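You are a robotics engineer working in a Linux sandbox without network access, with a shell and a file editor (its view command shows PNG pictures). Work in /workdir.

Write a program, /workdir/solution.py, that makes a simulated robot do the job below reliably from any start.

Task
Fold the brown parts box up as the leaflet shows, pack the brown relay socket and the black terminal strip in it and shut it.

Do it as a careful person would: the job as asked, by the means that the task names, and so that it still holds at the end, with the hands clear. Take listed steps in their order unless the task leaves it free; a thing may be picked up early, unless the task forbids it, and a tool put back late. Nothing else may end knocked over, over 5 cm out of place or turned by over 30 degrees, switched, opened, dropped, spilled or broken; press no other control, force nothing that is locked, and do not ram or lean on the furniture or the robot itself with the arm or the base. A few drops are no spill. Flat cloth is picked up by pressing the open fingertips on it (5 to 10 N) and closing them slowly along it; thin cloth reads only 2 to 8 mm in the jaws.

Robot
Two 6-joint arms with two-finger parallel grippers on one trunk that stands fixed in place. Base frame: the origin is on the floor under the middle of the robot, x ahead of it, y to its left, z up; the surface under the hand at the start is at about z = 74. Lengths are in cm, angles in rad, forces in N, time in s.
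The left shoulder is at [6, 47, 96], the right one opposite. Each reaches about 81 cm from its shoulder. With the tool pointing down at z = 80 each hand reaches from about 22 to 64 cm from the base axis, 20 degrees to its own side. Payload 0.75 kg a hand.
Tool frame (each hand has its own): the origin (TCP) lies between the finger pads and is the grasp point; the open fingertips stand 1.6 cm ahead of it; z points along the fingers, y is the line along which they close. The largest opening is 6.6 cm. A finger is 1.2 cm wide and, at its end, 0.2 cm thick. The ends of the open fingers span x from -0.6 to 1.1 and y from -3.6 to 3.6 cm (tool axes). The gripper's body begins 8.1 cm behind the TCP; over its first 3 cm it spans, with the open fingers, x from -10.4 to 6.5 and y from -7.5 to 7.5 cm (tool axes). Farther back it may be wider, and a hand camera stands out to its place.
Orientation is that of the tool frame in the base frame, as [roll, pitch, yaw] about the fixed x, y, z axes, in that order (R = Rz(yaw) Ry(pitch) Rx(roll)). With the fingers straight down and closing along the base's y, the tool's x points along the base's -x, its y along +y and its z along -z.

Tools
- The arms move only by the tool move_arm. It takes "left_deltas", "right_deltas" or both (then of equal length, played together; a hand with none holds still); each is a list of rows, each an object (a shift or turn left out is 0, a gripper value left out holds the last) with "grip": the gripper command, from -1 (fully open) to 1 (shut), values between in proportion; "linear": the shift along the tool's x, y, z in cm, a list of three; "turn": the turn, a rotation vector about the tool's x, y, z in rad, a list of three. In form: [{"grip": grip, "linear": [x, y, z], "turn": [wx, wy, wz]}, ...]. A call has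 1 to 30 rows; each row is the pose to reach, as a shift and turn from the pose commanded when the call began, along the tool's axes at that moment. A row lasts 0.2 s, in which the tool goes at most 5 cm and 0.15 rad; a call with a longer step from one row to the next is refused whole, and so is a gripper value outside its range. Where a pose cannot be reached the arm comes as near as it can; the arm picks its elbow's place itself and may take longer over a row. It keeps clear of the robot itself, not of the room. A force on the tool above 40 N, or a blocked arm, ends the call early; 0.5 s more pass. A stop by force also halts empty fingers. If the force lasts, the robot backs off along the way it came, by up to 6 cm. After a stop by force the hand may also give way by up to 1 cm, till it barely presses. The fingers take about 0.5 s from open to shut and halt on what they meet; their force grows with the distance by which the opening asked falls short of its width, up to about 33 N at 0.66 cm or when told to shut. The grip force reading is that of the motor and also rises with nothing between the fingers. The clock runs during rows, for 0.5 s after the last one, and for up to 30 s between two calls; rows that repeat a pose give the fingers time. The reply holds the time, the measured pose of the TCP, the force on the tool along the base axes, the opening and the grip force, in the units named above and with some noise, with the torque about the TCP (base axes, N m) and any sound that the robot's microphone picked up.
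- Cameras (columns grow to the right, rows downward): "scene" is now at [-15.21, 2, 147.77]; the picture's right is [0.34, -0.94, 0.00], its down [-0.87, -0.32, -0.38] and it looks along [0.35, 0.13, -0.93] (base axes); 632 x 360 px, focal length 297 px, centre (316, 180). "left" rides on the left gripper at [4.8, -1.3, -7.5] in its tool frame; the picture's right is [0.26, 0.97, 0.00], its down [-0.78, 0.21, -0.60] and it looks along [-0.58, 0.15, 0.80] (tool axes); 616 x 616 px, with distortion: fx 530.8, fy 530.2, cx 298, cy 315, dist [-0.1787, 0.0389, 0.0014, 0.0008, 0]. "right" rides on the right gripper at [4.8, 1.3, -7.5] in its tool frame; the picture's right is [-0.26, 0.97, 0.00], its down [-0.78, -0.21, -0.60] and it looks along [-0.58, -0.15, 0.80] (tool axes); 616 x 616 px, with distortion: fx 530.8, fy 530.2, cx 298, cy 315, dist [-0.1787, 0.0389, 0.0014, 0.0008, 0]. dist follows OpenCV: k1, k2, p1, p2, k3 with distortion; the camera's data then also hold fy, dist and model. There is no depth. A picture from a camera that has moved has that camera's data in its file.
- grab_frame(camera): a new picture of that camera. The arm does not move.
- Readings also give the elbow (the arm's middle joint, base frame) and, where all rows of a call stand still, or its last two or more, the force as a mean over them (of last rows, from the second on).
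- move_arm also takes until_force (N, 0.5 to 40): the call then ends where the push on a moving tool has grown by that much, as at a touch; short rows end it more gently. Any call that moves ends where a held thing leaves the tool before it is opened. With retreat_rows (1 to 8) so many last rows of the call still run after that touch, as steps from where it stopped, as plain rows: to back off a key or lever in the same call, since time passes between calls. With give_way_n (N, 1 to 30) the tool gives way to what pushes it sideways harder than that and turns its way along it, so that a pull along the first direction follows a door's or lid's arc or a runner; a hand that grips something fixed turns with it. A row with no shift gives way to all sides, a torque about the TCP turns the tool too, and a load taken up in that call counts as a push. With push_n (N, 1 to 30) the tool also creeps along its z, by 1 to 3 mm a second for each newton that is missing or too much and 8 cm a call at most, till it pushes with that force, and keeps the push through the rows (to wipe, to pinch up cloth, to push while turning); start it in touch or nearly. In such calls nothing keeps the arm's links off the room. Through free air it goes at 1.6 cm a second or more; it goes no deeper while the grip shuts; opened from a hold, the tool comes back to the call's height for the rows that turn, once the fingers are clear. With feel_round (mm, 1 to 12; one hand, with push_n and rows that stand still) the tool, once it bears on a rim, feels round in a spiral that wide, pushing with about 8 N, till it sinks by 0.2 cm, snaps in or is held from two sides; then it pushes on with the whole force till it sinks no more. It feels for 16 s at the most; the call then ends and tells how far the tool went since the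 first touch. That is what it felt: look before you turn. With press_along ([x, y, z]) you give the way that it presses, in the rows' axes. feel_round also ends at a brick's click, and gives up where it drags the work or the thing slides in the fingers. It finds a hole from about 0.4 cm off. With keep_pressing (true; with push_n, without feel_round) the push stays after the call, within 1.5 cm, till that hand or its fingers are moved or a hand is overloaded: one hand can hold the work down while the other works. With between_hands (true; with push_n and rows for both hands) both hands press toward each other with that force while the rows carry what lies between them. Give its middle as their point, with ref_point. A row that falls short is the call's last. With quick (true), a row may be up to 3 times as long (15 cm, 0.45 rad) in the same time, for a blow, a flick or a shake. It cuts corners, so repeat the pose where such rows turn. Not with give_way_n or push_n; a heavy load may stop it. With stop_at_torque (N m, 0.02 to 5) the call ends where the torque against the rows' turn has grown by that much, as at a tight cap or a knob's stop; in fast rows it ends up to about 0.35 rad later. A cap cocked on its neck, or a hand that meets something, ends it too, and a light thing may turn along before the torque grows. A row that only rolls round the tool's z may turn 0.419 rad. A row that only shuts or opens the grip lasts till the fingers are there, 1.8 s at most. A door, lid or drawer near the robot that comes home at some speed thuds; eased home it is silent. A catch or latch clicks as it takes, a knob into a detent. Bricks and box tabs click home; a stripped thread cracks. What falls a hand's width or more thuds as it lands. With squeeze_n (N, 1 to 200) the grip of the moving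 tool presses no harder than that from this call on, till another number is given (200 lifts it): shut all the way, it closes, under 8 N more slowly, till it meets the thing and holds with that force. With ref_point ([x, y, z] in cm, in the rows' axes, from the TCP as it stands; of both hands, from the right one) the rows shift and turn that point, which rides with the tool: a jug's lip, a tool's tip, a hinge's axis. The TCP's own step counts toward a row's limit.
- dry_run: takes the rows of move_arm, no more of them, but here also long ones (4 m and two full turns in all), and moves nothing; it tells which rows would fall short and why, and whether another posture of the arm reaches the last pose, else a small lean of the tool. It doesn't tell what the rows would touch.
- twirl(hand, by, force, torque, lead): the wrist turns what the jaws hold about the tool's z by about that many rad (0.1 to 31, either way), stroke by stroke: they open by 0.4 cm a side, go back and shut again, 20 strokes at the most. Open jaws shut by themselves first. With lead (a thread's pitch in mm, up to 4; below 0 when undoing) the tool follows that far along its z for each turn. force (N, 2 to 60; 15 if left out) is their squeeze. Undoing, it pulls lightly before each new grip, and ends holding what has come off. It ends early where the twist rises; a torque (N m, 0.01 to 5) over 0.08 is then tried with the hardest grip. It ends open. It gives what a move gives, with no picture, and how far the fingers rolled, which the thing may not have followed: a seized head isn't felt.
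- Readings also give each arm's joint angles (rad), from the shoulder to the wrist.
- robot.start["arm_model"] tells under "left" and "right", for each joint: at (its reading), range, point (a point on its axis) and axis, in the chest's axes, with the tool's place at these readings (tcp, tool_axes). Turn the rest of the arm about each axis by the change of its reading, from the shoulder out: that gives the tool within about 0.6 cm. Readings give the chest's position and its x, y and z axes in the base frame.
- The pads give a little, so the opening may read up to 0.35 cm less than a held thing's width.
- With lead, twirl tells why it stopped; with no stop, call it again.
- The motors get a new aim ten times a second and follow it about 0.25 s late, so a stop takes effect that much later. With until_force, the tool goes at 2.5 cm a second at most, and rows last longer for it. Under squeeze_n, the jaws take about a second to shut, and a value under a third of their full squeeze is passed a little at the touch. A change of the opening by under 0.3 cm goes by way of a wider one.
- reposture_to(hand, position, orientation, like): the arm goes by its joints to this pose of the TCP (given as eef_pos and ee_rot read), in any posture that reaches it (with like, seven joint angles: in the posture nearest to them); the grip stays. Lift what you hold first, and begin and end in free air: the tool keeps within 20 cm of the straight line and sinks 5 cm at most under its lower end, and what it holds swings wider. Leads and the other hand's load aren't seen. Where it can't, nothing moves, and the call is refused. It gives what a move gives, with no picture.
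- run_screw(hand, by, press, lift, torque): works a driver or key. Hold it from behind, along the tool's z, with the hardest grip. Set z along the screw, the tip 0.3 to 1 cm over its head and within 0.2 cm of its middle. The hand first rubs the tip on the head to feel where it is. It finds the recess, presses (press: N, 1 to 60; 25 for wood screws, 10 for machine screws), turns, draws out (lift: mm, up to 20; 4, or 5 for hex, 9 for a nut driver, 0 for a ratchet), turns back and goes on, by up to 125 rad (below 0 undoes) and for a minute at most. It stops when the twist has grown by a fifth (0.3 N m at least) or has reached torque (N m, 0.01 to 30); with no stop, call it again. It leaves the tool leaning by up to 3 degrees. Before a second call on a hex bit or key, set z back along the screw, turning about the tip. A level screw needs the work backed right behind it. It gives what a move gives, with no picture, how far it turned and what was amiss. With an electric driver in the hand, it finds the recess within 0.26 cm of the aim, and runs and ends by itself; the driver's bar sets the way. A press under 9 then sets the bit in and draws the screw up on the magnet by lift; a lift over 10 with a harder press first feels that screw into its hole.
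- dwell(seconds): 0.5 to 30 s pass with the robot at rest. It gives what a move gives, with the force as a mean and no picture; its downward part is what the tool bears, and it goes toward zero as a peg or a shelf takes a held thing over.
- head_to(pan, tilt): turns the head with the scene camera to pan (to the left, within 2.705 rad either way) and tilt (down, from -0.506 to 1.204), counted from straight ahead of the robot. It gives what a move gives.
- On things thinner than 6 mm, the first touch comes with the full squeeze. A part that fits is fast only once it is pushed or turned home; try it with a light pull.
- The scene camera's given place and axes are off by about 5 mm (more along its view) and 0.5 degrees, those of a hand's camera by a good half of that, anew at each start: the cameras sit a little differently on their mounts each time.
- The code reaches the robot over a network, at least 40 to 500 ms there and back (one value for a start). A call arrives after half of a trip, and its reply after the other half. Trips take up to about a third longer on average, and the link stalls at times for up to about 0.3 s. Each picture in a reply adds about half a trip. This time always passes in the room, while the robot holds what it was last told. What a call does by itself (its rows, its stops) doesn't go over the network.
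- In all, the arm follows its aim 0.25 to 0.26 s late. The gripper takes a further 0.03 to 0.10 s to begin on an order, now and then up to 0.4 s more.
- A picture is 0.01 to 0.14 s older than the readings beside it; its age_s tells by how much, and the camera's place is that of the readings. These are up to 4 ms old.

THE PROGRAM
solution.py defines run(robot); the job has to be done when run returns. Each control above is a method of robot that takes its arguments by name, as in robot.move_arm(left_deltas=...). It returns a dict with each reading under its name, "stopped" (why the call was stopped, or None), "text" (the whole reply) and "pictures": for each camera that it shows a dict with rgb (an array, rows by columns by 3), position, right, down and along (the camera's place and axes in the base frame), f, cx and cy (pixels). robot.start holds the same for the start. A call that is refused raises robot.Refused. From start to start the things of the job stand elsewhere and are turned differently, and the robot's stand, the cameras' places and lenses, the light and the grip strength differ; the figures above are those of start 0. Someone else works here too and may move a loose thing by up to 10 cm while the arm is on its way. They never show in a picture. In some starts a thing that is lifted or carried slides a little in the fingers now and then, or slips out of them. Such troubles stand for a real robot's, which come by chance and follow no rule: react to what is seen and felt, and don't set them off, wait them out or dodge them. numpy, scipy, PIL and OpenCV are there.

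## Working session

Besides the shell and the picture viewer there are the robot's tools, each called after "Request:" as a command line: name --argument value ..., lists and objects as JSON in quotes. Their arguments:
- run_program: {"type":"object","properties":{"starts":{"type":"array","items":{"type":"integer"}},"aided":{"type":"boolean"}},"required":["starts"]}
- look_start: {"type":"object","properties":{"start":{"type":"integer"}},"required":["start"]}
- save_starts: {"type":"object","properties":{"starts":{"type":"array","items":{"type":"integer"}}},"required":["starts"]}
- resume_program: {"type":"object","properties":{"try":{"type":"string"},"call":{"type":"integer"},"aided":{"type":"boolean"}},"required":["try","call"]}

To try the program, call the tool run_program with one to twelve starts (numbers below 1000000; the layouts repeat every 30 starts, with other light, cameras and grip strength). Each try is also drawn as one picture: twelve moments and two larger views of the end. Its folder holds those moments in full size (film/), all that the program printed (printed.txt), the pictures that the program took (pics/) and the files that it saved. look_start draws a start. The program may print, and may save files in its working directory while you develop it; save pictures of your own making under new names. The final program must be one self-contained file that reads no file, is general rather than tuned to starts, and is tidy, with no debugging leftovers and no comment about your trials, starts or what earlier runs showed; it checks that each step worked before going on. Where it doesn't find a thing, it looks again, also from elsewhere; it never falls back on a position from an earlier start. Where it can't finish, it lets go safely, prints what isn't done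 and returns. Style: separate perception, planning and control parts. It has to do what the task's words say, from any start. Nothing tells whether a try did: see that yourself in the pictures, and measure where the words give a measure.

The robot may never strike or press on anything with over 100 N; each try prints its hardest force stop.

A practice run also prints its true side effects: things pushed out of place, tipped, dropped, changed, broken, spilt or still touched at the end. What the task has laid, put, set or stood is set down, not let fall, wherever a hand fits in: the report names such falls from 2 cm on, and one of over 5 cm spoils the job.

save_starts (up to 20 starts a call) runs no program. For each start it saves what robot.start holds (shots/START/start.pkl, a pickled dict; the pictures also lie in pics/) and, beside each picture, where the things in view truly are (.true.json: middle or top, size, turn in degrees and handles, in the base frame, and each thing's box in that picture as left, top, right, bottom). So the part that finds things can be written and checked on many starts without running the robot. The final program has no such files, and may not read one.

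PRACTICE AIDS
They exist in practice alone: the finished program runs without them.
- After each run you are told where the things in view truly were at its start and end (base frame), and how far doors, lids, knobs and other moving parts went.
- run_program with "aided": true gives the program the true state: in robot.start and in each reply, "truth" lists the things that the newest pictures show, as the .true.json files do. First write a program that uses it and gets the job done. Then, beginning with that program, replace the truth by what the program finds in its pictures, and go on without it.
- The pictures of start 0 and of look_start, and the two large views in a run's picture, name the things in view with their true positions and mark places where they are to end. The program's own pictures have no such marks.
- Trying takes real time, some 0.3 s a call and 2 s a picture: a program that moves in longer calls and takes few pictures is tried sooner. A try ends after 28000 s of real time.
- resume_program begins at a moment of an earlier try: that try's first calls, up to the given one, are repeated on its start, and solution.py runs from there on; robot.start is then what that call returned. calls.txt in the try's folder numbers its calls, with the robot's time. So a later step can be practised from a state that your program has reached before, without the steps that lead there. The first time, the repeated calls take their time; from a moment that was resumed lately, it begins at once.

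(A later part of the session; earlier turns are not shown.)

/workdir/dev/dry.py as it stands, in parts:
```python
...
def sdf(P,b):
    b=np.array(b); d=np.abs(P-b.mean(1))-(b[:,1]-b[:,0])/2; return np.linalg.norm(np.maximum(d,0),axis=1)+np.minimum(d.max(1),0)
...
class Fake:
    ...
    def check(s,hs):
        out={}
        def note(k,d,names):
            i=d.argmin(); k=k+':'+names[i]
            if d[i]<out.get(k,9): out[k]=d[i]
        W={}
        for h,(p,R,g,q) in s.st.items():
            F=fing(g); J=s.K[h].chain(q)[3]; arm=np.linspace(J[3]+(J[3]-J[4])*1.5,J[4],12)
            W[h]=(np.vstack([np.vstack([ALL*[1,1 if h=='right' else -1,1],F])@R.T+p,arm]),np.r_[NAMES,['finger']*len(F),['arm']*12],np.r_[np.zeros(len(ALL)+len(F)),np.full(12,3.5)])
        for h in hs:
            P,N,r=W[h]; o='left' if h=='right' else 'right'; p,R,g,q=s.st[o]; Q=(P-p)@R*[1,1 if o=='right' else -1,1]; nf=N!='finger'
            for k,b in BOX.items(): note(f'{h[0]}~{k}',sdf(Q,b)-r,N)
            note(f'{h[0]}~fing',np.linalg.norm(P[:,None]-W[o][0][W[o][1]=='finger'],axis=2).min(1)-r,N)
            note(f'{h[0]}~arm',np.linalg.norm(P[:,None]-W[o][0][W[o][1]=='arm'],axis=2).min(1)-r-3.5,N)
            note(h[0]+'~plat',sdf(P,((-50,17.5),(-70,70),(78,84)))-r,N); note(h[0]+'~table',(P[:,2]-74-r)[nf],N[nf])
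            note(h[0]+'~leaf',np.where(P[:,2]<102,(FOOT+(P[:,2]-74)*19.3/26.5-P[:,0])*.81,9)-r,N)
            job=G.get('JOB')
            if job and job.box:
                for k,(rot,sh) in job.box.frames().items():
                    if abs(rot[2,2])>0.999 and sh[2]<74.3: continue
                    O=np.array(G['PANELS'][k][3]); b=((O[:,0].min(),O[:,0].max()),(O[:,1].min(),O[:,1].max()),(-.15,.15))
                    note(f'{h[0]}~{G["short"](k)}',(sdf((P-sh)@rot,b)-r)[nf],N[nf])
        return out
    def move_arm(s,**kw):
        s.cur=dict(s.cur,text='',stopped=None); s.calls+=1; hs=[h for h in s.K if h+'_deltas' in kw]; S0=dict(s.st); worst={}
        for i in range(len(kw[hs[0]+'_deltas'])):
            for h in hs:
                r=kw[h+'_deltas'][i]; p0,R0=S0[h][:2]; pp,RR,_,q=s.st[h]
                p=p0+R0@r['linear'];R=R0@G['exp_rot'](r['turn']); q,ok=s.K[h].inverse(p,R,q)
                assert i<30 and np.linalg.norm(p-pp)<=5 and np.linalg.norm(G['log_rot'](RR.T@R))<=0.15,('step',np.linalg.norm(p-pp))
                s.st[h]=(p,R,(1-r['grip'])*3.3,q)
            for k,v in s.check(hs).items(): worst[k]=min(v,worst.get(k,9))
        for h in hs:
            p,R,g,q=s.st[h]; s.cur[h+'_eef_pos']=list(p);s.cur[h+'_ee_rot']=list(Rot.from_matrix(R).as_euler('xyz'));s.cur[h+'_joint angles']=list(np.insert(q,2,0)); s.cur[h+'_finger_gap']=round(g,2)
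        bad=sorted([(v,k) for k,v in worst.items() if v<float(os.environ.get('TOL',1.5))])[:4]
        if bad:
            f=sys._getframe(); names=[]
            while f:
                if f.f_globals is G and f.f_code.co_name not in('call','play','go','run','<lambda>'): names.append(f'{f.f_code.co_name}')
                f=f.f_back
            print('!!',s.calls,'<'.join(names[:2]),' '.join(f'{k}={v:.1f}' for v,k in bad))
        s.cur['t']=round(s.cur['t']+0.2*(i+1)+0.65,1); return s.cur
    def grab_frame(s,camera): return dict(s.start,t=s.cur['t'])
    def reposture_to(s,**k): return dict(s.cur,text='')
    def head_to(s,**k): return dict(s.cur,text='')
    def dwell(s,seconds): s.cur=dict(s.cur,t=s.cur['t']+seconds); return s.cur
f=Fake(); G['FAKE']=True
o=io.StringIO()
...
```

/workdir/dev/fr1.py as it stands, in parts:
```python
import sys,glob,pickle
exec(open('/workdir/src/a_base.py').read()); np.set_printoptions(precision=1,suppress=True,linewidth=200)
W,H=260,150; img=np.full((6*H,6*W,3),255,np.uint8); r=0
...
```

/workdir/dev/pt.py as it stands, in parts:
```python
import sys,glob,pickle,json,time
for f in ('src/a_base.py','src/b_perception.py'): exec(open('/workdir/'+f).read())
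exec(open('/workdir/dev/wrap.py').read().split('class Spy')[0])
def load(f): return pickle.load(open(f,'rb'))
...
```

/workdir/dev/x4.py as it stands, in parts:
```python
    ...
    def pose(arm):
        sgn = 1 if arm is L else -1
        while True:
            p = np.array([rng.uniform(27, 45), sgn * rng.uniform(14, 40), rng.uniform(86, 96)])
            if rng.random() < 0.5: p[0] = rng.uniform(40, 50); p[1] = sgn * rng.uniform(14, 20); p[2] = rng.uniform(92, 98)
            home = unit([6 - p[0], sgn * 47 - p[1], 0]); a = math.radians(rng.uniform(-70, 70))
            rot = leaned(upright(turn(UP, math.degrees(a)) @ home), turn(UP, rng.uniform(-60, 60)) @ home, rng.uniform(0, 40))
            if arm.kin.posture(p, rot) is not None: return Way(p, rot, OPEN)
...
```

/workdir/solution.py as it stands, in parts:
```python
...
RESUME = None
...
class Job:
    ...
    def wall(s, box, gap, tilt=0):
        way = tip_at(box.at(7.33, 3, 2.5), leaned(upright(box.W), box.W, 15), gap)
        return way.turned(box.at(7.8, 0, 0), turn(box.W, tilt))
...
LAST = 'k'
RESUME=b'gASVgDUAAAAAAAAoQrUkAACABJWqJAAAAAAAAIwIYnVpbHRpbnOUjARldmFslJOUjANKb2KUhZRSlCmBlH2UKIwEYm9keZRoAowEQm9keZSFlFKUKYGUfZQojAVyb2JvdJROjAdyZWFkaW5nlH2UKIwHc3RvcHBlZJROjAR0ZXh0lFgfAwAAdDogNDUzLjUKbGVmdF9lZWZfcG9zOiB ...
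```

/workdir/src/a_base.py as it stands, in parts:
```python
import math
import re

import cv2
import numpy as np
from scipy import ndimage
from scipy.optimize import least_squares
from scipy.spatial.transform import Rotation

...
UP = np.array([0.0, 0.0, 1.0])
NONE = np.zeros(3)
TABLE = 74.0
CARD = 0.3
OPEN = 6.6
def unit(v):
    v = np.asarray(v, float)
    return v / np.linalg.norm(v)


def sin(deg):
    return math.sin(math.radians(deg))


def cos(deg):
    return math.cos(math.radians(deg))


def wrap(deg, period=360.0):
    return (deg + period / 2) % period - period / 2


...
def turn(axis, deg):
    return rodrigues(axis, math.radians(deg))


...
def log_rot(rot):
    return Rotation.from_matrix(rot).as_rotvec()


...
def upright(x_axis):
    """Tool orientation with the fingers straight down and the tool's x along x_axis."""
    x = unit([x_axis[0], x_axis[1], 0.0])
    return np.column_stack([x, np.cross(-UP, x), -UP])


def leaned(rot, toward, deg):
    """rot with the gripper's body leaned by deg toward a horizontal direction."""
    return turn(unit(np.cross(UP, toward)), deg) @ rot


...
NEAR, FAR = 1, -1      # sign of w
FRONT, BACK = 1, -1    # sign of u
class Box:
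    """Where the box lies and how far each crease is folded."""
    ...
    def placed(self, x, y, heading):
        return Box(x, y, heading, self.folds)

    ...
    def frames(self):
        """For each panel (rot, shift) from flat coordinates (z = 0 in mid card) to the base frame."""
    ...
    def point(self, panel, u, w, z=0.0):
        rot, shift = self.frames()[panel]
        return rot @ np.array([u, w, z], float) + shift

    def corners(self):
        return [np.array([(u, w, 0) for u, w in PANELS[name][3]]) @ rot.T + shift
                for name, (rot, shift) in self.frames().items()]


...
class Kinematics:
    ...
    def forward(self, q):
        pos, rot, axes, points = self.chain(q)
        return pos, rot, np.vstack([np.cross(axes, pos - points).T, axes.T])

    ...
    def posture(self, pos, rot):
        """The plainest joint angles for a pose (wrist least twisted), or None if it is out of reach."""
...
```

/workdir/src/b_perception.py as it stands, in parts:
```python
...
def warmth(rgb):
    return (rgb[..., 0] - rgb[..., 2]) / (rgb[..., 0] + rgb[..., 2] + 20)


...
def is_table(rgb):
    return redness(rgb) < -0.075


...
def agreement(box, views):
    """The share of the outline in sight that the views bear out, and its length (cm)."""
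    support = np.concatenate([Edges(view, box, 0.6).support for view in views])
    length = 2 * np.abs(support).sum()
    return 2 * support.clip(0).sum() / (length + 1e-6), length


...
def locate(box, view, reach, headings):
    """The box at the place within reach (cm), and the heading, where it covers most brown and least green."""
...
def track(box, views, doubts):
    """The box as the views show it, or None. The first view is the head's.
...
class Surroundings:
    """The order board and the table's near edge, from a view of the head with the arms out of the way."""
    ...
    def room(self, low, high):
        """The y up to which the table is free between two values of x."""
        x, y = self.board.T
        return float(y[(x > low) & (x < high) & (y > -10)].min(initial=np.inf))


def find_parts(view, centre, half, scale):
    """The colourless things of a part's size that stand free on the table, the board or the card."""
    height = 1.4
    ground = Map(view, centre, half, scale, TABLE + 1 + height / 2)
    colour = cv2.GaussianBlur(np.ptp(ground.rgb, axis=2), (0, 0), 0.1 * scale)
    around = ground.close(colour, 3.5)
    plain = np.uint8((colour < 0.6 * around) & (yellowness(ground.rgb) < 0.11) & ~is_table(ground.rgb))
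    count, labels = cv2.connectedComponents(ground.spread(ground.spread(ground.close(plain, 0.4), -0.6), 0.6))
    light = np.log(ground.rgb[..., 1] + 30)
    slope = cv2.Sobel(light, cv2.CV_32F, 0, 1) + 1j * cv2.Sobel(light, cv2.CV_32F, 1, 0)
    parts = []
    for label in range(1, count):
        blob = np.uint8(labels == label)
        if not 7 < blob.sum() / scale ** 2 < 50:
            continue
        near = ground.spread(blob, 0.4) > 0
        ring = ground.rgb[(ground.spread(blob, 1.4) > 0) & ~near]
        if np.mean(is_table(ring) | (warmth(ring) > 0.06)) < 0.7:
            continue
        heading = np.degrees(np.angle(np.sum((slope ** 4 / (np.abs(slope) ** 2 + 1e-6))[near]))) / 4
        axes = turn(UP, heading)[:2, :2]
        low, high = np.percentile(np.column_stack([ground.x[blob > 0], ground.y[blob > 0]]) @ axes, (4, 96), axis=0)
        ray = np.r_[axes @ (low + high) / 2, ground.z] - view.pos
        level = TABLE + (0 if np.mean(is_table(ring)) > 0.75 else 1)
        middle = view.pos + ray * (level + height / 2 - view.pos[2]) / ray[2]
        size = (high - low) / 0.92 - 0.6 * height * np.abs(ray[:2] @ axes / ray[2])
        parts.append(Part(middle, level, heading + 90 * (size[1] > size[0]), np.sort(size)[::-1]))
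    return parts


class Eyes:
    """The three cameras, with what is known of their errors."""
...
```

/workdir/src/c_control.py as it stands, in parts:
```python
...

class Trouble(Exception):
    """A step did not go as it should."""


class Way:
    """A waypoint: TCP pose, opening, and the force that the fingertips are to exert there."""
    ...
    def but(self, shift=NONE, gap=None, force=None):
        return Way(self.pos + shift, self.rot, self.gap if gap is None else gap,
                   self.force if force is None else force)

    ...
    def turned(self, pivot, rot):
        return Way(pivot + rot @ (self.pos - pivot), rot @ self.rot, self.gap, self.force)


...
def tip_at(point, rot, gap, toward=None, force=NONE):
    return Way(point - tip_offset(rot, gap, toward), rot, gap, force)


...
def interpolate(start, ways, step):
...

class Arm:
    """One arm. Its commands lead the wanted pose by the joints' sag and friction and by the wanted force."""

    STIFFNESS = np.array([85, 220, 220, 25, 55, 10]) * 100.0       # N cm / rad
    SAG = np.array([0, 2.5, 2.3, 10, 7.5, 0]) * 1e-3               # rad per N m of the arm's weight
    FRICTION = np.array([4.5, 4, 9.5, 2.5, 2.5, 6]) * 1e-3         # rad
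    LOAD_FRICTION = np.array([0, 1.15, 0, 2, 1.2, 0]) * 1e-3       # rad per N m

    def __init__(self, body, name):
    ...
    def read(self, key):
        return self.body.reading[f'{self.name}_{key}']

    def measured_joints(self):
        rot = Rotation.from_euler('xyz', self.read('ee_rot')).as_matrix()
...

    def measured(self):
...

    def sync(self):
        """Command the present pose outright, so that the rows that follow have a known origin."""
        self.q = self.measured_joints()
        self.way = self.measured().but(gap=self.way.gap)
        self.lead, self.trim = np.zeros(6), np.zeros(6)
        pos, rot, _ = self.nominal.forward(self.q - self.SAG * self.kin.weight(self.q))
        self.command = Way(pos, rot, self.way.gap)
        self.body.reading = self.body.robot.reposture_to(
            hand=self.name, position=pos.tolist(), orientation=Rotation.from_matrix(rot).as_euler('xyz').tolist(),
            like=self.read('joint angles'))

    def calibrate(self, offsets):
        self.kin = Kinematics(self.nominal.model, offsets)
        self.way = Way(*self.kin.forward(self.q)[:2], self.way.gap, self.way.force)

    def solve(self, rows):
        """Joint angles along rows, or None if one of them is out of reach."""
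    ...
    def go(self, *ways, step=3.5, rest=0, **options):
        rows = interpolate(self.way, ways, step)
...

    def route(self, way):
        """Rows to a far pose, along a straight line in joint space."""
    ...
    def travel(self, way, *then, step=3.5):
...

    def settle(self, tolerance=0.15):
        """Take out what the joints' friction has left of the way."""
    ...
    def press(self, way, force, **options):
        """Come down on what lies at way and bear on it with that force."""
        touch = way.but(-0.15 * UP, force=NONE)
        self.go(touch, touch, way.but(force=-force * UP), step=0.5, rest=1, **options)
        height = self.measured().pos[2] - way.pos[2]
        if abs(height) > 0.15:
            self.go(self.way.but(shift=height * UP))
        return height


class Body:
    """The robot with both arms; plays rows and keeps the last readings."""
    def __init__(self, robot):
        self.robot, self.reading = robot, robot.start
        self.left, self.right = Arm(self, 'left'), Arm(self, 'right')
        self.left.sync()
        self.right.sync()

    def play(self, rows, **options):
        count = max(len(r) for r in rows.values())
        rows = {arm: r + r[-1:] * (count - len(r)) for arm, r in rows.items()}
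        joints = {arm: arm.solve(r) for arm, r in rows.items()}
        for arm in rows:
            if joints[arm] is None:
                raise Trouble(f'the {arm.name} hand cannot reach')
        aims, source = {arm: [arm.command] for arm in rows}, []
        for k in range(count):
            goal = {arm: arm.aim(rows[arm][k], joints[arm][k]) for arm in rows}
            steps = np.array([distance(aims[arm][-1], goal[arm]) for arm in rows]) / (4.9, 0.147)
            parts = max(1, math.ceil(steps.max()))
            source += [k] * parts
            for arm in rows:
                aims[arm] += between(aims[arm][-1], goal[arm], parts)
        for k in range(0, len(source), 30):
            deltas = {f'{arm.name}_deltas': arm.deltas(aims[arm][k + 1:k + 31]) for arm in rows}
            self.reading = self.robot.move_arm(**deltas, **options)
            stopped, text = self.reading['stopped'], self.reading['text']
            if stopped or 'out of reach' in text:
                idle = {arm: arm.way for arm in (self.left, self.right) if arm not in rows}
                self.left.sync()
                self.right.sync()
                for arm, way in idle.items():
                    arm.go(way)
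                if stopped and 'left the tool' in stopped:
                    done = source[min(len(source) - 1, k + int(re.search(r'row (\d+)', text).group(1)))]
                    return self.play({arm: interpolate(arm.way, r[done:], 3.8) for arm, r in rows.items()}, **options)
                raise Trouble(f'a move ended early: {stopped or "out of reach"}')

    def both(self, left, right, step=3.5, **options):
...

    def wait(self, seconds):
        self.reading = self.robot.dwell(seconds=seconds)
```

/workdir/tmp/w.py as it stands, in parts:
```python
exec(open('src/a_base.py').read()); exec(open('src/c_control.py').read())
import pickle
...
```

```bash
cd /workdir; mkdir -p old; cp -r src old/src7a; git mv 2>/dev/null; python3 - <<'E'
s=open('src/c_control.py').read()
a=s.index('class Trouble'); b=s.index('class Arm:')
head=s[a:b]; ctl=s[:a]+s[b:]
open('src/a_base.py','a').write('\n\n'+head.rstrip()+'\n')
ctl=ctl.replace('''        height = self.measured().pos[2] - way.pos[2]
        if abs(height) > 0.15:
            self.go(self.way.but(shift=height * UP))
        return height
''','''        for _ in range(6):
            height = self.measured().pos[2] - self.way.pos[2]
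            if abs(height) > 0.15:
                self.go(self.way.but(shift=height * UP))
            if height > -0.04 * force:
                return self.way.pos[2] - way.pos[2]
        raise Trouble(f'the {self.name} hand found nothing to press on')

    def lift(self, by=9):
        self.go(self.way.but(0.6 * UP, force=NONE), self.way.but(by * UP, force=NONE))
''')
ctl=ctl.replace('''            self.reading = self.robot.move_arm(**deltas, **options)
            stopped, text = self.reading['stopped'], self.reading['text']
''','''            try:
                self.reading = self.robot.move_arm(**deltas, **options)
                stopped, text = self.reading['stopped'], self.reading['text']
            except self.robot.Refused as refusal:
                stopped = text = str(refusal)
''')
ctl=ctl.replace('''        self.body.reading = self.body.robot.reposture_to(
            hand=self.name, position=pos.tolist(), orientation=Rotation.from_matrix(rot).as_euler('xyz').tolist(),
            like=self.read('joint angles'))
''','''        try:
            self.body.reading = self.body.robot.reposture_to(
                hand=self.name, position=pos.tolist(), orientation=Rotation.from_matrix(rot).as_euler('xyz').tolist(),
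                like=self.read('joint angles'))
        except self.body.robot.Refused:
            self.command = Way(*self.nominal.forward(self.q)[:2], self.way.gap)
''')
ctl=ctl.replace('''    def wait(self, seconds):''','''    def travel(self, left, right):
        self.play({self.left: self.left.route(left), self.right: self.right.route(right)})

    def wait(self, seconds):''')
ctl=ctl.replace('''        self.robot, self.reading = robot, robot.start
''','''        self.robot, self.reading, self.clicks = robot, robot.start, 0
''').replace('''            if stopped or 'out of reach' in text:''','''            self.clicks += text.count('click')
            if stopped or 'out of reach' in text:''')
open('src/d_control.py','w').write(ctl)
import os; os.remove('src/c_control.py')
p='src/b_perception.py'; s=open(p).read()
s=s.replace("        if np.mean(is_table(ring) | (warmth(ring) > 0.06)) < 0.7:","        if np.mean((is_table(ring) | (warmth(ring) > 0.06)) & (ring[:, 1] > 40)) < 0.85:")
open(p,'w').write(s)
E
cat > src/c_planning.py <<'E'


# ======================================================================
# Planning: the hands' waypoints for each step, from where the box and the parts are
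# ======================================================================

SQUARE = 90.0          # the heading at which the box is worked on: front wall to the left
PLATFORM = 17.5        # the robot's own platform overhangs the table up to this x
REST = {'left': Way([26, 45, 100], upright([-1, 0, 0]), OPEN), 'right': Way([26, -47, 100], upright([-1, 0, 0]), OPEN)}


class Places:
    """Where the box is put for each step: within both arms' reach, on the table and clear of the board."""

    def __init__(self, around):
        y = min(-19.0, around.room(19, 52) - 21.5)
        self.side = {FAR: (34.5, y), NEAR: (max(40.3, min(around.edge, 26) + 16.5), y)}
        self.front = (32.0, min(y, around.room(27, 37) - 25))
        y = min(-10.0, around.room(19, 50) - 12)
        self.roll, self.lid = (31.0, y), (35.5, y)


def bearing(box, u, w, x_axis, lean, gap):
    """The fingertips on the flat card at (u, w), the hand leaning toward its own x."""
    return tip_at(box.at(u, w, CARD + 0.3 * abs(sin(lean))), leaned(upright(x_axis), x_axis, lean), gap)


def astride(box, panel, u, w, along, flip, gap):
    """The jaws on both sides of a panel, with the tips at (u, w) and pointing along it."""
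    rot, shift = box.frames()[panel]
    z, y = rot @ unit([along[0], along[1], 0]), flip * rot[:, 2]
    return tip_at(rot @ np.array([u, w, 0]) + shift, np.column_stack([np.cross(y, z), y, z]), gap)


def lengthwise(box, lean):
    """The hand closing along the box's length, its body leaning toward the front."""
    return leaned(upright(box.W), box.U, lean)


def drawn_back(way, by):
    return way.but(-by * way.rot[:, 2], force=NONE)


def feasible(kin, way):
    """Within reach with some to spare, and with the gripper's body clear of the robot's platform."""
    body = np.array([(x, y, -8.0) for x, y in ((6.5, 0), (-11, 0), (0, 7.5), (0, -7.5))]) @ way.rot.T + way.pos
    return (np.all((body[:, 0] > PLATFORM + 2) | (body[:, 2] > 87))
            and np.linalg.norm(way.pos - 20 * way.rot[:, 2] - kin.shoulder) < 59 and kin.posture(way.pos, way.rot) is not None)


def first_feasible(kin, options):
    """The first option (a list of waypoints) that the arm can follow."""
    for ways in options:
        if all(feasible(kin, way) for way in ways):
            return ways
    raise Trouble('it is out of reach')


def viewpoint(hand, target, distance, rot):
    """The waypoint at which the hand's camera looks at a target."""
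    side = 1 if hand == 'right' else -1
    camera, sight = np.array([4.8, 1.3 * side, -7.5]), np.array([-0.58, -0.15 * side, 0.8])
    return Way(target - rot @ (camera + distance * sight), rot, OPEN)


def survey_ways(box, hand):
    """Viewpoints around the flat blank in postures varied enough to tell the joints' offsets apart."""
    U, W = box.U, box.W
    views = {'right': [(-16, 2, 28, -W, -U, 10), (-2, -9, 20, -U, -U, 0), (-4, 8, 24, -U, -U, 18), (0, 0, 36, -U, -U, 0),
                       (-20, -5, 24, W, U, 10), (-24, -2, 26, W, -U, 45), (-24, 2, 24, U, -U, 30), (0, 0, 33, U, -U, 30)],
             'left': [(12, 2, 22, -W, U, 20), (2, 0, 30, U, U, 22), (12, 7, 19, U, U, 0), (8, 0, 33, U, U, 0),
                      (13, -6, 22, W, U, 5), (8, -4, 27, W, U, 45), (12, 0, 30, W - U, U, 25)]}[hand]
    return [viewpoint(hand, box.at(u, w, 0), distance, leaned(upright(x), toward, lean))
            for u, w, distance, x, toward, lean in views]


def overhead(box):
    return viewpoint('right', box.at(1, 0, 3), 31, leaned(upright(box.U), -box.U, 33))


def drag_ways(kin, box, goal, spots):
    """Fingertips on the flat blank at one of the spots: where they start and where they are at the goal."""
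    def options():
        for lean in (0, 20, 33):
            for u, w in spots:
                yield [bearing(b, u, w, unit((kin.shoulder - box.at(u, w, 0)) * (1, 1, 0)), lean, 1.0) for b in (box, goal)]

    return first_feasible(kin, options())


def drag_path(way, box, goal, count):
    """The rows of a hand that presses on the blank and takes it from its place to the goal."""
    spot = (way.tip() - box.origin) @ box.rot
    start, change = np.array([box.x, box.y, box.heading]), [goal.x - box.x, goal.y - box.y, wrap(goal.heading - box.heading)]
    tips = [box.placed(*(start + t * np.array(change))).at(*spot) for t in np.linspace(0, 1, count + 1)]
    pull = 0.45 * abs(way.force[2]) * min(1.0, np.linalg.norm(tips[-1] - tips[0]) / 0.5)
    rows = [way.but(b - tips[0], force=way.force + pull * unit(b - a + 1e-9)) for a, b in zip(tips, tips[1:])]
    return [way.but(force=rows[0].force)] + rows + [rows[-1], rows[-1].but(force=way.force)]


def side_grips(kin, box, goal):
    """The right hand astride the raised far side: at the box's place and at the goal."""
    def grip(b, lean):
        return astride(b.folded({('side', FAR): 93}), ('side', FAR), -2, -12.4, (sin(lean), cos(lean)), 1, 3)

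    return first_feasible(kin, ([grip(box, lean), grip(goal, lean)] for lean in (0, 18, 32)))


def wall_grips(kin, box, goal):
    """The left hand astride the finished front wall: at the box's place and at the goal."""
    def grip(b, w, lean):
        return tip_at(b.at(7.33, w, 2.5), leaned(upright(b.W), b.W, lean), 3)

    return first_feasible(kin, ([grip(box, w, lean), grip(goal, w, lean)] for w, lean in ((3, 15), (5, 25), (5, 35))))


def ledge(box, u, z, w=3):
    """The backs of the left hand's shut fingers toward the top of the front wall."""
    return tip_at(box.at(u, w, z), lengthwise(box, 56), 0)


class SidePlan:
    """A side is first prised off the table, then pushed up and far enough over to stay upright."""

    U = -4.0

    def __init__(self, box, side):
        self.box, self.side, self.out = box, side, side * box.W
        self.crease = box.at(self.U, 9.15 * side, 0)
        self.rot = leaned(leaned(upright(-box.U), -box.U, 30), self.out, 4)

    def straddle(self, tilt):
        """One fingertip on the table just outside the edge, the other on the card at the crease."""
        return tip_at(self.crease + 5.93 * self.out, leaned(upright(-self.box.U), self.out, tilt), OPEN, self.out)

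    def prise(self, way, pivot, angles):
        return [way.but(force=-19 * UP).turned(pivot, turn(np.cross(self.out, UP), a)) for a in angles]

    def hold(self, kin):
        box = self.box
        return first_feasible(kin, ([bearing(box, u, -0.5 - 1.5 * self.side, turn(UP, 15) @ box.U, lean, 4.5)]
                                    for u, lean in ((5.5, 40), (6.5, 44), (9, 44), (11, 44))))[0]

    def at(self, r, z, force=NONE):
        return tip_at(self.crease + r * self.out + z * UP, self.rot, OPEN, self.out, force)

    def across(self, angle):
        return -sin(angle) * self.out + cos(angle) * UP

    def under_edge(self, angle):
        return self.at(5.55 * cos(angle), max(0, 5.55 * sin(angle) - 1.1), 3 * self.across(angle) - 2 * self.out)

    def on_face(self, angle):
        return self.at(4.6 * cos(angle) + 0.15 * sin(angle), 4.6 * sin(angle) + 0.15 - 0.15 * cos(angle), 3 * self.across(angle))

    def rise(self):
        return [self.at(5.4, 0.4), *map(self.under_edge, range(20, 80, 8)), *map(self.on_face, range(85, 136, 10))]

    def angle(self, way):
        """The side's angle, by the place of the fingertip that pushes it."""
        tip = way.tip(self.out) - self.crease
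        return math.degrees(math.atan2(tip[2] - 0.15, tip @ self.out)) + 2

    def further(self, angle, force):
        return self.on_face(angle).but(force=-force * (cos(28) * UP + sin(28) * self.out))

    def leave(self):
        return [self.on_face(a).but(force=NONE) for a in range(140, 89, -15)] + [self.at(3, 5), self.at(3.5, 8)]


class EarPlan:
    """An ear is pinched lightly, swung far past square and brought back to it."""

    TOP = 157

    def __init__(self, box, side, end):
        self.box, self.side, self.end, self.name = box, side, end, ('ear', side, end)
        self.begin = box.folds[self.name]

    def at(self, angle, gap, inward=0.0):
        side, end = self.side, self.end
        lean = 24 if (side, end) == (NEAR, FRONT) else 0
        box = self.box.folded({('side', side): 91, self.name: angle})
        way = astride(box, self.name, 11.6 * end, 12.7 * side, (end * sin(lean), -side * cos(lean)), -end, gap)
        return way.but(-inward * side * box.W)

    def swing(self):
        angles = np.linspace(self.begin, self.TOP, math.ceil((self.TOP - self.begin) / 7) + 1)
        return [self.at(a, 0.33, np.interp(a, (60, 110), (0.2, 0.6)) * (a > self.begin)) for a in angles]

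    def leave(self):
        last = self.at(90, 1.6).but(0.65 * self.end * self.box.U)
        return [self.at(self.TOP - 10, 1.0, 0.6), *[self.at(a, 1.6, 0.4) for a in np.linspace(self.TOP - 17, 100, 6)],
                last, last, last.but(gap=3), last.but(6 * UP, 3)]


class FrontPlan:
    """The front wall is raised by its free end; then the inner wall is rolled over the ears and pressed home."""

    W = 1.0

    def __init__(self, box):
        self.box = box

    def tilted(self, way):
        """A grip on the far side, after rolling the box about its near crease so that its front edge lifts."""
        return way.turned(self.box.at(0, 8.5, 0), turn(self.box.U, -10))

    def under(self, angle, r=9.7):
        box = self.box.folded({'front': angle, 'top': 0, 'inner': 0})
        lean, gap = np.interp(angle, (40, 80), (45, 18)), np.interp(angle, (20, 45), (OPEN, 3.0))
        return tip_at(box.point('front', 7.65 + r, 0, -0.15), lengthwise(box, lean), gap, box.U)

    def push(self, front, top, inner, r, lean, gap=None):
        """The inner fingertip on the inner wall; the outer one backs the front wall unless gap is given."""
        box = self.box
        tip = box.folded({'front': front, 'top': top, 'inner': inner}).point('inner', 13.8 + r, self.W, -CARD / 2)
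        if gap is None:
            gap = min(6.5, (7.9 - (tip - box.origin) @ box.U) / cos(lean))
        return tip_at(tip, lengthwise(box, lean), gap, -box.U)

    def approach(self):
        folds = self.box.folds
        return self.push(folds['front'], folds['top'], folds['inner'], 4.0, 30, 6.5).but(2.2 * self.box.U)

    def raise_wall(self):
        folds = self.box.folds
        path = [(60, 2, 1, 4.0, 30), (75, 3, 2, 3.5, 30), (86, 6, 4, 2.7, 30), (89, 20, 8, 2.4, 30), (89, 35, 12, 2.5, 31),
                (89, 48, 16, 2.9, 32)]
        return [self.push(a, max(t, min(folds['top'], 48)), max(i, min(folds['inner'], 16)), r, lean, 6.5)
                for a, t, i, r, lean in path if a > min(folds['front'], 80)] + [self.push(88, 55, 20, 3.3, 32, 6)]

    def roll(self):
        return [self.push(90, *pose) for pose in ((60, 22, 3.5, 32), (75, 28, 3.8, 25), (85, 35, 4, 17), (90, 45, 4.2, 9),
                                                  (90, 55, 4.4, 3), (90, 65, 4.5, 0))]

    def pinch(self, gap, z, lean=0, force=NONE):
        """The jaws astride the double wall, the outer fingertip on the front wall at height z."""
        return tip_at(self.box.at(7.85, self.W, z), lengthwise(self.box, lean), gap, self.box.U, force)

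    def flat_on_top(self):
        return tip_at(self.box.at(5.3, self.W, 6.5), lengthwise(self.box, 80), OPEN, -UP)


class LidPlan:
    """The back wall and the lid are raised by the flap; then the wings and the flap are swung in."""

    def __init__(self, box):
        self.box = box

    def tilted(self, way):
        """A grip on the front wall, after tipping the box forward so that the flap lifts."""
        return way.turned(self.box.at(7.8, 0, 0), turn(self.box.W, 8))

    def under(self, back, gap):
        box = self.box.folded({'back': back, 'lid': 0, 'flap': 0})
        return tip_at(box.point('flap', -29.3, -2.5, -0.15), lengthwise(box, -58), gap, -UP)

    def on_flap(self, gap, **folds):
        return astride(self.box.folded({'lid': 0, 'flap': 0} | folds), 'flap', -29.3, -2.5, (1, 0), 1, gap)

    def over(self, lid, lean, gap):
        box = self.box.folded({'back': 91, 'lid': lid, 'flap': 0})
        return tip_at(box.point('flap', -29.3, -2.5, -0.2), lengthwise(box, lean), gap, -box.U)

    def raise_back(self):
        return ([self.under(a, np.interp(a, (8, 32), (OPEN, 1.2))) for a in range(8, 33, 6)]
                + [self.on_flap(1.2, back=a) for a in range(38, 91, 7)]
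                + [self.over(*pose) for pose in ((12, 0, 1.5), (24, 0, 2.2), (36, 0, 2.8), (48, -4, 3.3), (58, -8, 3.6))])

    def leave_back(self):
        last = self.on_flap(5, back=45, lid=30)
        return [self.over(40, -4, 3.3), self.on_flap(4, back=65, lid=32), last, drawn_back(last, 6)]

    def wing(self, side, angle, gap):
        name = ('wing', side)
        return astride(self.box.folded({name: angle}), name, -23.8, 11.9 * side, (cos(20), -side * sin(20)), -side, gap)

    def flap(self, angle, gap):
        """On the flap; the lid sinks as it is swung, to keep the hand within reach."""
        folds = self.box.folds
        back = np.interp(angle, (folds['flap'] + 20, max(90, folds['flap'] + 40)), (folds['back'], 55 - folds['lid']))
        return self.on_flap(gap, back=back, lid=folds['lid'], flap=angle)


class ShutPlan:
    """The right hand raises the back wall and lowers the lid while the left one steers the flap in."""

    def __init__(self, box):
        self.box = box

    def behind(self, back, lid, lean, gap, r=4.5):
        tip = self.box.folded({'back': back, 'lid': lid}).point('lid', -13.2 - r, 0, -0.2)
        return tip_at(tip, lengthwise(self.box, -lean), gap, self.box.U)

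    def approach(self):
        start = self.behind(self.box.folds['back'], self.box.folds['lid'], 74, 0.5, 4.8)
        return [start.but(-14 * self.box.U + 12 * UP), start.but(-12 * self.box.U + UP), start.but(-1.5 * self.box.U), start]

    def cradle(self, lid, down=0, forward=0):
        """One fingertip on the lid and one on the back wall, which keeps that wall upright."""
        r = np.interp(lid, (35, 75), (4.6, 5.7))
        apart = np.array([1.7 + r * cos(lid) + 0.2 * sin(lid), r * sin(lid) + 0.2 - 0.2 * cos(lid)])
        way = self.behind(90, lid, 90 - math.degrees(math.atan2(apart[1], apart[0])), np.linalg.norm(apart), r)
        return way.but(force=-down * UP + forward * self.box.U)

    def raise_back(self):
        back, lid = self.box.folds['back'], self.box.folds['lid']
        return [self.behind(a, lid, lean, gap) for a, lean, gap in ((45, 74, 1.5), (58, 72, 3), (70, 72, 4.5), (85, 70, 5.9))
                if a > min(back, 80)] + [self.cradle(lid + 3, 1, 2)]

    def lower_lid(self):
        path = ((38, 1, 2), (44, 1, 2), (50, 2, 2), (56, 2, 2), (61, 2, 1))
        return [self.cradle(*pose) for pose in path if pose[0] > min(self.box.folds['lid'] + 3, 60)]

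    def horn(self, lid, flap, z=None, push=3):
        """The left hand's shut fingers against the flap's edge, like a shoehorn."""
        box = self.box
        edge = box.folded({'back': 90, 'lid': lid, 'flap': flap}).point('flap', -32.15, 0, -0.15)
        tip = np.r_[edge[:2], edge[2] - 1.8 if z is None else TABLE + z]
        return tip_at(tip, lengthwise(box, 25), 0).but(0.2 * box.U, force=-push * box.U)


class PackPlan:
    """A part is taken across one of its sides and set down at w in the box, by a hand that leans to reach."""

    def __init__(self, kin, box, part, w):
        def options():
            for lean, off in ((22, 70), (30, 70), (37, 60)):
                for quarter in (0, 2, 1, 3):
                    toward = turn(UP, part.heading + 90 * quarter)[:, 0]
                    if toward @ unit((kin.shoulder - part.foot) * (1, 1, 0)) > cos(off):
                        self.width = part.size[1 - quarter % 2]
                        grip = tip_at(part.foot + 0.45 * UP, leaned(upright(toward), toward, lean), min(OPEN, self.width + 2.4))
                        tipped = 2.7 * sin(abs(lean - 26))
                        drop = tip_at(box.at(0.3, w, CARD + 0.5 + tipped), leaned(upright(box.U), box.U, 26), 0)
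                        yield [grip.but(6 * UP), grip, drop]

        _, self.grip, self.drop = first_feasible(kin, options())
        self.box = box

    def carry(self):
        """Waypoints that keep low, and rise only to pass the front wall."""
        low = self.drop.but(15 * self.box.U + 4.2 * UP)
        return low, [self.drop.but(12 * self.box.U + 6.6 * UP), self.drop.but(2.5 * self.box.U + 6.6 * UP), self.drop.but(3 * UP)]


def part_viewpoints(kin, part):
    """Viewpoints for the left camera that show a part clear of the fingers, steepest first."""
    toward = unit((kin.shoulder - part.foot) * (1, 1, 0))
    ways = [viewpoint('left', part.foot + 2.5 * turn(UP, swing) @ -toward, distance,
                      leaned(upright(turn(UP, swing) @ toward), turn(UP, swing) @ toward, lean))
            for lean, distance in ((-20, 22), (-8, 24), (5, 26)) for swing in (0, 40)]
    return [way for way in ways if way.tip()[2] > TABLE + 8 and feasible(kin, way)]
E
cat > src/e_job.py <<'E'


# ======================================================================
# The job: each step acts, looks whether it worked, and is tried again if not
# ======================================================================

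def around(box, name, width, step):
    return {name: (box.folds[name] - width, box.folds[name] + width, step)}


class Job:
    def __init__(self, robot):
        self.body, self.eyes = Body(robot), Eyes()
        self.left, self.right = self.body.left, self.body.right
        self.box = self.places = None
        self.calibrated = self.locked = False
        self.packed = []

    def steps(self):
        """(what it is, the action, the test that it is done, tries) in the leaflet's order."""
        def folded(name, least):
            return lambda: self.box.folds[name] >= least

        steps = [('finding the blank', self.survey, lambda: self.places, 3),
                 ('lining the blank up', self.calibrate, lambda: self.calibrated, 4)]
        for side in (FAR, NEAR):
            steps += [('raising a side', partial(self.raise_side, side), folded(('side', side), 86), 6)]
        for side in (NEAR, FAR):
            steps += [('turning the ears in', partial(self.turn_ears, side), partial(self.ears_in, side), 4)]
        steps += [('raising the front wall', self.raise_front, folded('front', 22), 4),
                  ('rolling the inner wall over', self.roll_inner, lambda: self.locked, 4),
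                  ('raising the back wall', self.raise_back, lambda: self.box.folds['back'] + self.box.folds['lid'] > 45, 4)]
        for side in (NEAR, FAR):
            steps += [('folding a wing', partial(self.fold_wing, side), folded(('wing', side), 81), 4)]
        steps += [('folding the flap', self.fold_flap, folded('flap', 40), 4)]
        for count in (1, 2):
            steps += [('packing a part', self.pack, lambda count=count: len(self.packed) >= count, 6)]
        return steps + [('shutting the lid', self.shut, self.is_shut, 3)]

    def work(self, what, act, done, tries):
        for attempt in range(tries):
            try:
                act(attempt)
            except Trouble as trouble:
                print(f'{what}: {trouble}')
                self.withdraw()
                self.review()
            if done():
                return
        raise Trouble(what)

    # ------------------------------------------------------------------ looking

    def look(self, camera):
        picture = self.body.robot.grab_frame(camera=camera)['pictures'][camera]
        if camera == 'scene':
            return self.eyes.view(camera, picture)
        arm = getattr(self.body, camera)
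        return self.eyes.view(camera, picture, arm.nominal, arm.measured_joints(), arm.read('finger_gap'))

    def observe(self, *doubts, hand=None):
        views = [self.look('scene')] + ([self.look(hand.name)] if hand else [])
        box = track(self.box, views, doubts)
        if box is None:
            raise Trouble('the box does not look as it should')
        self.box = box

    def confirm(self, *doubts, hand=None):
        """Look once more with the hands in place, before they touch."""
        before = self.box
        self.observe(*doubts, hand=hand)
        if np.linalg.norm(self.box.origin - before.origin) > 1.6 or abs(wrap(self.box.heading - before.heading)) > 6:
            raise Trouble('the box has been moved')

    def expect(self, folds):
        self.box = self.box.folded(folds)

    def review(self):
        """After a trouble: look at all the creases that the present step may have changed."""
        if self.box:
            try:
                self.observe(*self.doubts)
            except Trouble as trouble:
                print(trouble)

    def survey(self, attempt):
        self.doubts = []
        self.body.robot.head_to(pan=(0, 0.3, -0.3)[attempt], tilt=0.9)
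        self.body.travel(REST['left'], REST['right'])
        view = self.look('scene')
        box = track(locate(Box(40, -10, 0), view, 40, np.arange(-180, 180, 4)), [view], [])
        if box is None:
            raise Trouble('it is not in sight')
        self.box, self.places = box, Places(Surroundings(view, box))

    def calibrate(self, attempt):
        self.bring(*self.places.side[FAR], tolerance=1.5)
        self.body.travel(REST['left'], REST['right'])
        self.observe()
        before, views = self.box, []
        for arm in (self.right, self.left):
            for way in survey_ways(before, arm.name):
                if feasible(arm.kin, way):
                    arm.travel(way)
                    views.append(self.look(arm.name))
            arm.travel(REST[arm.name])
        views.append(self.look('scene'))
        if agreement(before, views[-1:])[0] < 0.88:
            raise Trouble('the blank has been moved')
        self.box = self.eyes.calibrate(before, views)
        if agreement(self.box, views[:-1])[0] < 0.85:
            raise Trouble('the cameras do not agree')
        for arm in (self.left, self.right):
            arm.calibrate(self.eyes.errors[arm.name][6:])
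        self.places, self.calibrated = Places(Surroundings(views[-1], self.box)), True

    # ------------------------------------------------------------------ holding and moving the box

    def withdraw(self):
        """Let go and take both hands clear."""
        for arm in (self.right, self.left):
            try:
                loose = arm.way.but(gap=min(OPEN, arm.read('finger_gap') + 1.2), force=NONE)
                arm.go(loose, squeeze_n=200)
                if loose.tip()[2] < TABLE + 24:
                    self.back_off(arm)
                arm.travel(REST[arm.name])
            except Trouble as trouble:
                print(trouble)

    def back_off(self, arm):
        out = drawn_back(arm.way, 6)
        high = out.but(max(0, TABLE + 14 - out.tip()[2]) * UP + 0.15 * (arm.kin.shoulder - out.pos) * (1, 1, 0))
        arm.go(*next((ways for ways in ([out, high], [out]) if arm.solve(interpolate(arm.way, ways, 3.5))), [arm.way.but(7 * UP)]))

    def hold(self, arm, way, force):
        arm.travel(way.but(8 * UP), way.but(0.8 * UP))
        arm.settle(0.3)
        arm.press(way, force)

    def is_at(self, x, y, tolerance):
        return math.hypot(self.box.x - x, self.box.y - y) < tolerance and abs(wrap(self.box.heading - SQUARE)) < 3 * tolerance

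    def bring(self, x, y, tolerance=1.0):
        """Put the box in a place, by whichever hold its state allows."""
        for _ in range(3):
            if self.is_at(x, y, tolerance):
                return
            goal = self.box.placed(x, y, SQUARE)
            if self.locked:
                self.carry(self.left, wall_grips, goal)
            elif self.box.folds['side', FAR] > 60:
                self.carry(self.right, side_grips, goal)
            else:
                self.drag(goal, tolerance)
            self.observe()
        if not self.is_at(x, y, 1.5 * tolerance):
            raise Trouble('the box did not come to its place')

    def drag(self, goal, tolerance):
        spots = {self.left: [(u, w) for u in (16.5, 10.4) for w in (0, 4, -4)],
                 self.right: [(u, w) for u in (-16, -10.4, -4) for w in (0, -5, 5)]}
        ways = {arm: drag_ways(arm.kin, self.box, goal, spots[arm])[0] for arm in spots}
        self.body.travel(*[way.but(7 * UP) for way in ways.values()])
        self.confirm()
        for arm, way in ways.items():
            arm.go(way.but(2 * UP))
            arm.press(way.but(0.8 * UP), 10)
        for _ in range(4):
            count = 2 + math.ceil(max(np.linalg.norm(goal.origin - self.box.origin) / 1.3, abs(wrap(goal.heading - self.box.heading)) / 3))
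            self.body.play({arm: drag_path(arm.way, self.box, goal, count) for arm in ways})
            self.box = self.box.placed(goal.x, goal.y, goal.heading)
            self.observe()
            if self.is_at(goal.x, goal.y, 0.6 * tolerance):
                break
        self.body.both(*[[arm.way.but(0.6 * UP, force=NONE), arm.way.but(9 * UP, force=NONE)] for arm in ways])

    def take(self, arm, grips, goal):
        """Pinch the box and slide it to the goal; the hand stays shut on it."""
        start = grips(arm.kin, self.box, goal)[0]
        arm.travel(start.but(7 * UP))
        self.confirm()
        start, end = grips(arm.kin, self.box, goal)
        arm.go(start.but(7 * UP), start)
        arm.settle(0.25)
        arm.go(start.but(gap=0))
        arm.go(end.but(gap=0), step=2)
        arm.settle(0.2)
        self.box = self.box.placed(goal.x, goal.y, goal.heading)

    def let_go(self, arm):
        arm.go(arm.way.but(gap=3), arm.way.but(7 * UP, 3))

    def carry(self, arm, grips, goal):
        self.clear(self.left if arm is self.right else self.right)
        self.take(arm, grips, goal)
        self.let_go(arm)

    def clear(self, arm):
        """Take a hand off the box and out of the other's way."""
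        if arm.way.force.any():
            arm.lift()
        if np.linalg.norm(arm.way.pos - self.box.origin) < 27:
            way = bearing(self.box, 26, 0, self.box.U, 25, OPEN).but(13 * UP) if arm is self.left else REST['right']
            arm.travel(way if feasible(arm.kin, way) else REST[arm.name])

    # ------------------------------------------------------------------ sides and ears

    def raise_side(self, side, attempt):
        name = ('side', side)
        ears = [{('ear', side, end): (-76, 20, 3)} for end in (FRONT, BACK)]
        self.doubts = [{name: (0, 104, 2)}, *ears]
        self.bring(*self.places.side[side])
        self.clear(self.left)
        if self.box.folds[name] < 8:
            self.prise(side, (2.1, 3.0, 1.3, 2.6, 3.5, 1.7)[attempt])
        self.right.travel(SidePlan(self.box, side).at(6.7, 6.5))
        self.confirm({name: (0, 104, 2)}, hand=self.right)
        if self.box.folds[name] < 6:
            raise Trouble('it has sprung flat again')
        self.fold_over(side, 8 + 6 * (self.box.folds[name] > 60))
        self.expect({name: 92, ('ear', side, FRONT): -35, ('ear', side, BACK): -35})
        self.observe({name: (0, 104, 2)}, *ears, hand=self.right)

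    def prise(self, side, tilt):
        arm = self.right
        arm.travel(SidePlan(self.box, side).straddle(tilt).but(6 * UP))
        self.confirm(hand=arm)
        plan = SidePlan(self.box, side)
        down = plan.straddle(tilt)
        arm.go(down.but(0.8 * UP))
        arm.settle()
        arm.press(down.but(0.1 * UP), 15)
        arm.go(arm.way.but(gap=4.88), squeeze_n=12)
        way, pivot = arm.way, arm.measured().tip(-plan.out)
        for angles in ((0, 0.4, 0.8, 1.2, 1.6, 2, 2.5, 3, 3.7, 4.5, 6, 8, 11), np.linspace(15, 36, 6)):
            if arm.read('finger_gap') > 5.05:
                arm.go(*plan.prise(way, pivot, angles), step=1)
        caught = arm.read('finger_gap') > 5.05
        arm.go(arm.way.but(0.4 * UP, force=NONE), arm.way.but(0.4 * UP, OPEN, NONE), squeeze_n=200, rest=1)
        arm.go(arm.way.but(3 * UP))
        self.expect({('side', side): 15 * caught})

    def fold_over(self, side, seconds):
        plan, arm = SidePlan(self.box, side), self.right
        self.hold(self.left, plan.hold(self.left.kin), 20)
        self.left.go(self.left.way.but(force=self.left.way.force + 3 * plan.out))
        arm.go(plan.at(6.7, 5), plan.at(6.5, 0.45), step=1.5)
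        arm.settle(0.2)
        arm.go(*plan.rise(), step=1)
        arm.settle(0.2)
        for force in range(13, 21):
            angle = plan.angle(arm.measured())
            if angle > 153:
                break
            arm.go(plan.further(min(158, angle + 5), force), rest=5)
        self.body.wait(seconds)
        arm.go(*plan.leave())

    def ear_in(self, side, end):
        return self.box.folds['ear', side, end] >= (80 if end == FRONT else 72)

    def ears_in(self, side):
        return self.ear_in(side, FRONT) and self.ear_in(side, BACK)

    def turn_ears(self, side, attempt):
        arm = self.right
        self.doubts = [{('ear', side, end): (-76, 112, 3)} for end in (FRONT, BACK)]
        self.bring(*self.places.side[side])
        if self.left.way.force.any():
            self.left.lift()
        self.hold(self.left, bearing(self.box, 17.5, 0, self.box.U, 35, OPEN), 15)
        for end in (BACK, FRONT):
            if not self.ear_in(side, end):
                plan = EarPlan(self.box, side, end)
                arm.travel(plan.at(plan.begin, 3).but(7 * UP))
                self.confirm(around(self.box, plan.name, 15, 3))
                plan = EarPlan(self.box, side, end)
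                arm.go(plan.at(plan.begin, 3).but(7 * UP), plan.at(plan.begin, 3))
                arm.settle(0.25)
                arm.go(*plan.swing())
                self.body.wait((6 if end == FRONT else 2) + 5 * attempt)
                arm.go(*plan.leave())
                self.expect({plan.name: 88})
        arm.travel(overhead(self.box))
        self.observe(around(self.box, ('side', side), 8, 2), *self.doubts, hand=arm)

    # ------------------------------------------------------------------ the double front wall

    def raise_front(self, attempt):
        left, right = self.left, self.right
        self.doubts = [{'front': (0, 80, 3)}]
        self.clear(left)
        self.take(right, side_grips, self.box.placed(*self.places.front, SQUARE))
        self.observe()
        plan, grip = FrontPlan(self.box), right.way
        outside = plan.under(1.0, 12.8)
        left.travel(outside.but(8 * UP), outside)
        left.settle(0.2)
        right.go(plan.tilted(grip), step=1)
        right.settle(0.2)
        left.go(plan.under(1.3, 10.2), plan.under(4), step=1)
        right.go(grip, step=1)
        left.go(*map(plan.under, range(10, 81, 7)), step=2)
        self.body.wait(2)
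        left.go(*map(plan.under, (70, 60, 50)), drawn_back(plan.under(45), 6))
        self.expect({'front': 42})
        self.clear(left)
        self.observe(*self.doubts)
        if self.box.folds['front'] >= 22:
            goal = self.box.placed(*self.places.roll, SQUARE)
            right.go(grip.but(goal.origin - self.box.origin), step=2)
            right.settle(0.2)
            self.box = self.box.placed(goal.x, goal.y, self.box.heading)
        self.let_go(right)
        self.observe(*self.doubts)

    def roll_inner(self, attempt):
        left = self.left
        self.doubts = [{'front': (20, 95, 5), 'top': (0, 90, 10)}, {'inner': (0, 90, 6)}]
        self.bring(*self.places.roll, tolerance=1.3)
        self.hold(self.right, bearing(self.box, -4.5, 0, self.box.U, -28, 0.8), 12)
        left.travel(FrontPlan(self.box).approach().but(5 * UP + 2 * self.box.U))
        self.confirm(around(self.box, 'front', 12, 3), hand=left)
        plan = FrontPlan(self.box)
        left.go(plan.approach())
        left.settle(0.2)
        left.go(*plan.raise_wall(), step=0.8)
        left.go(*plan.roll(), step=0.6)
        self.close_wall(plan)
        self.expect({'front': 90, 'top': 90, 'inner': 90})
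        top = plan.flat_on_top()
        left.go(left.way.but(gap=2.5), left.way.but(7 * UP, 2.5), top.but(2.5 * UP), top.but(0.6 * UP))
        left.settle()
        left.press(top, 18)
        left.lift(3)
        left.travel(wall_grips(left.kin, self.box, self.box)[0].but(8 * UP))
        self.observe(*self.doubts, hand=left)
        if self.box.folds['front'] > 78 and self.box.folds['top'] + self.box.folds['inner'] > 150:
            self.locked = True
            self.expect({name: 90 for name in self.box.folds if name in ('front', 'top', 'inner') or name[0] in ('side', 'ear')})

    def close_wall(self, plan):
        """Pinch the inner wall shut against the front wall, rocking its tabs past the base."""
        left = self.left
        left.go(plan.pinch(2.8, 0.9, 0, -3 * UP), step=0.4, rest=2)
        z = left.measured().tip()[2] - TABLE
        left.go(plan.pinch(2.3, z + 0.1), plan.pinch(1.5, z + 0.3, 2), step=1)
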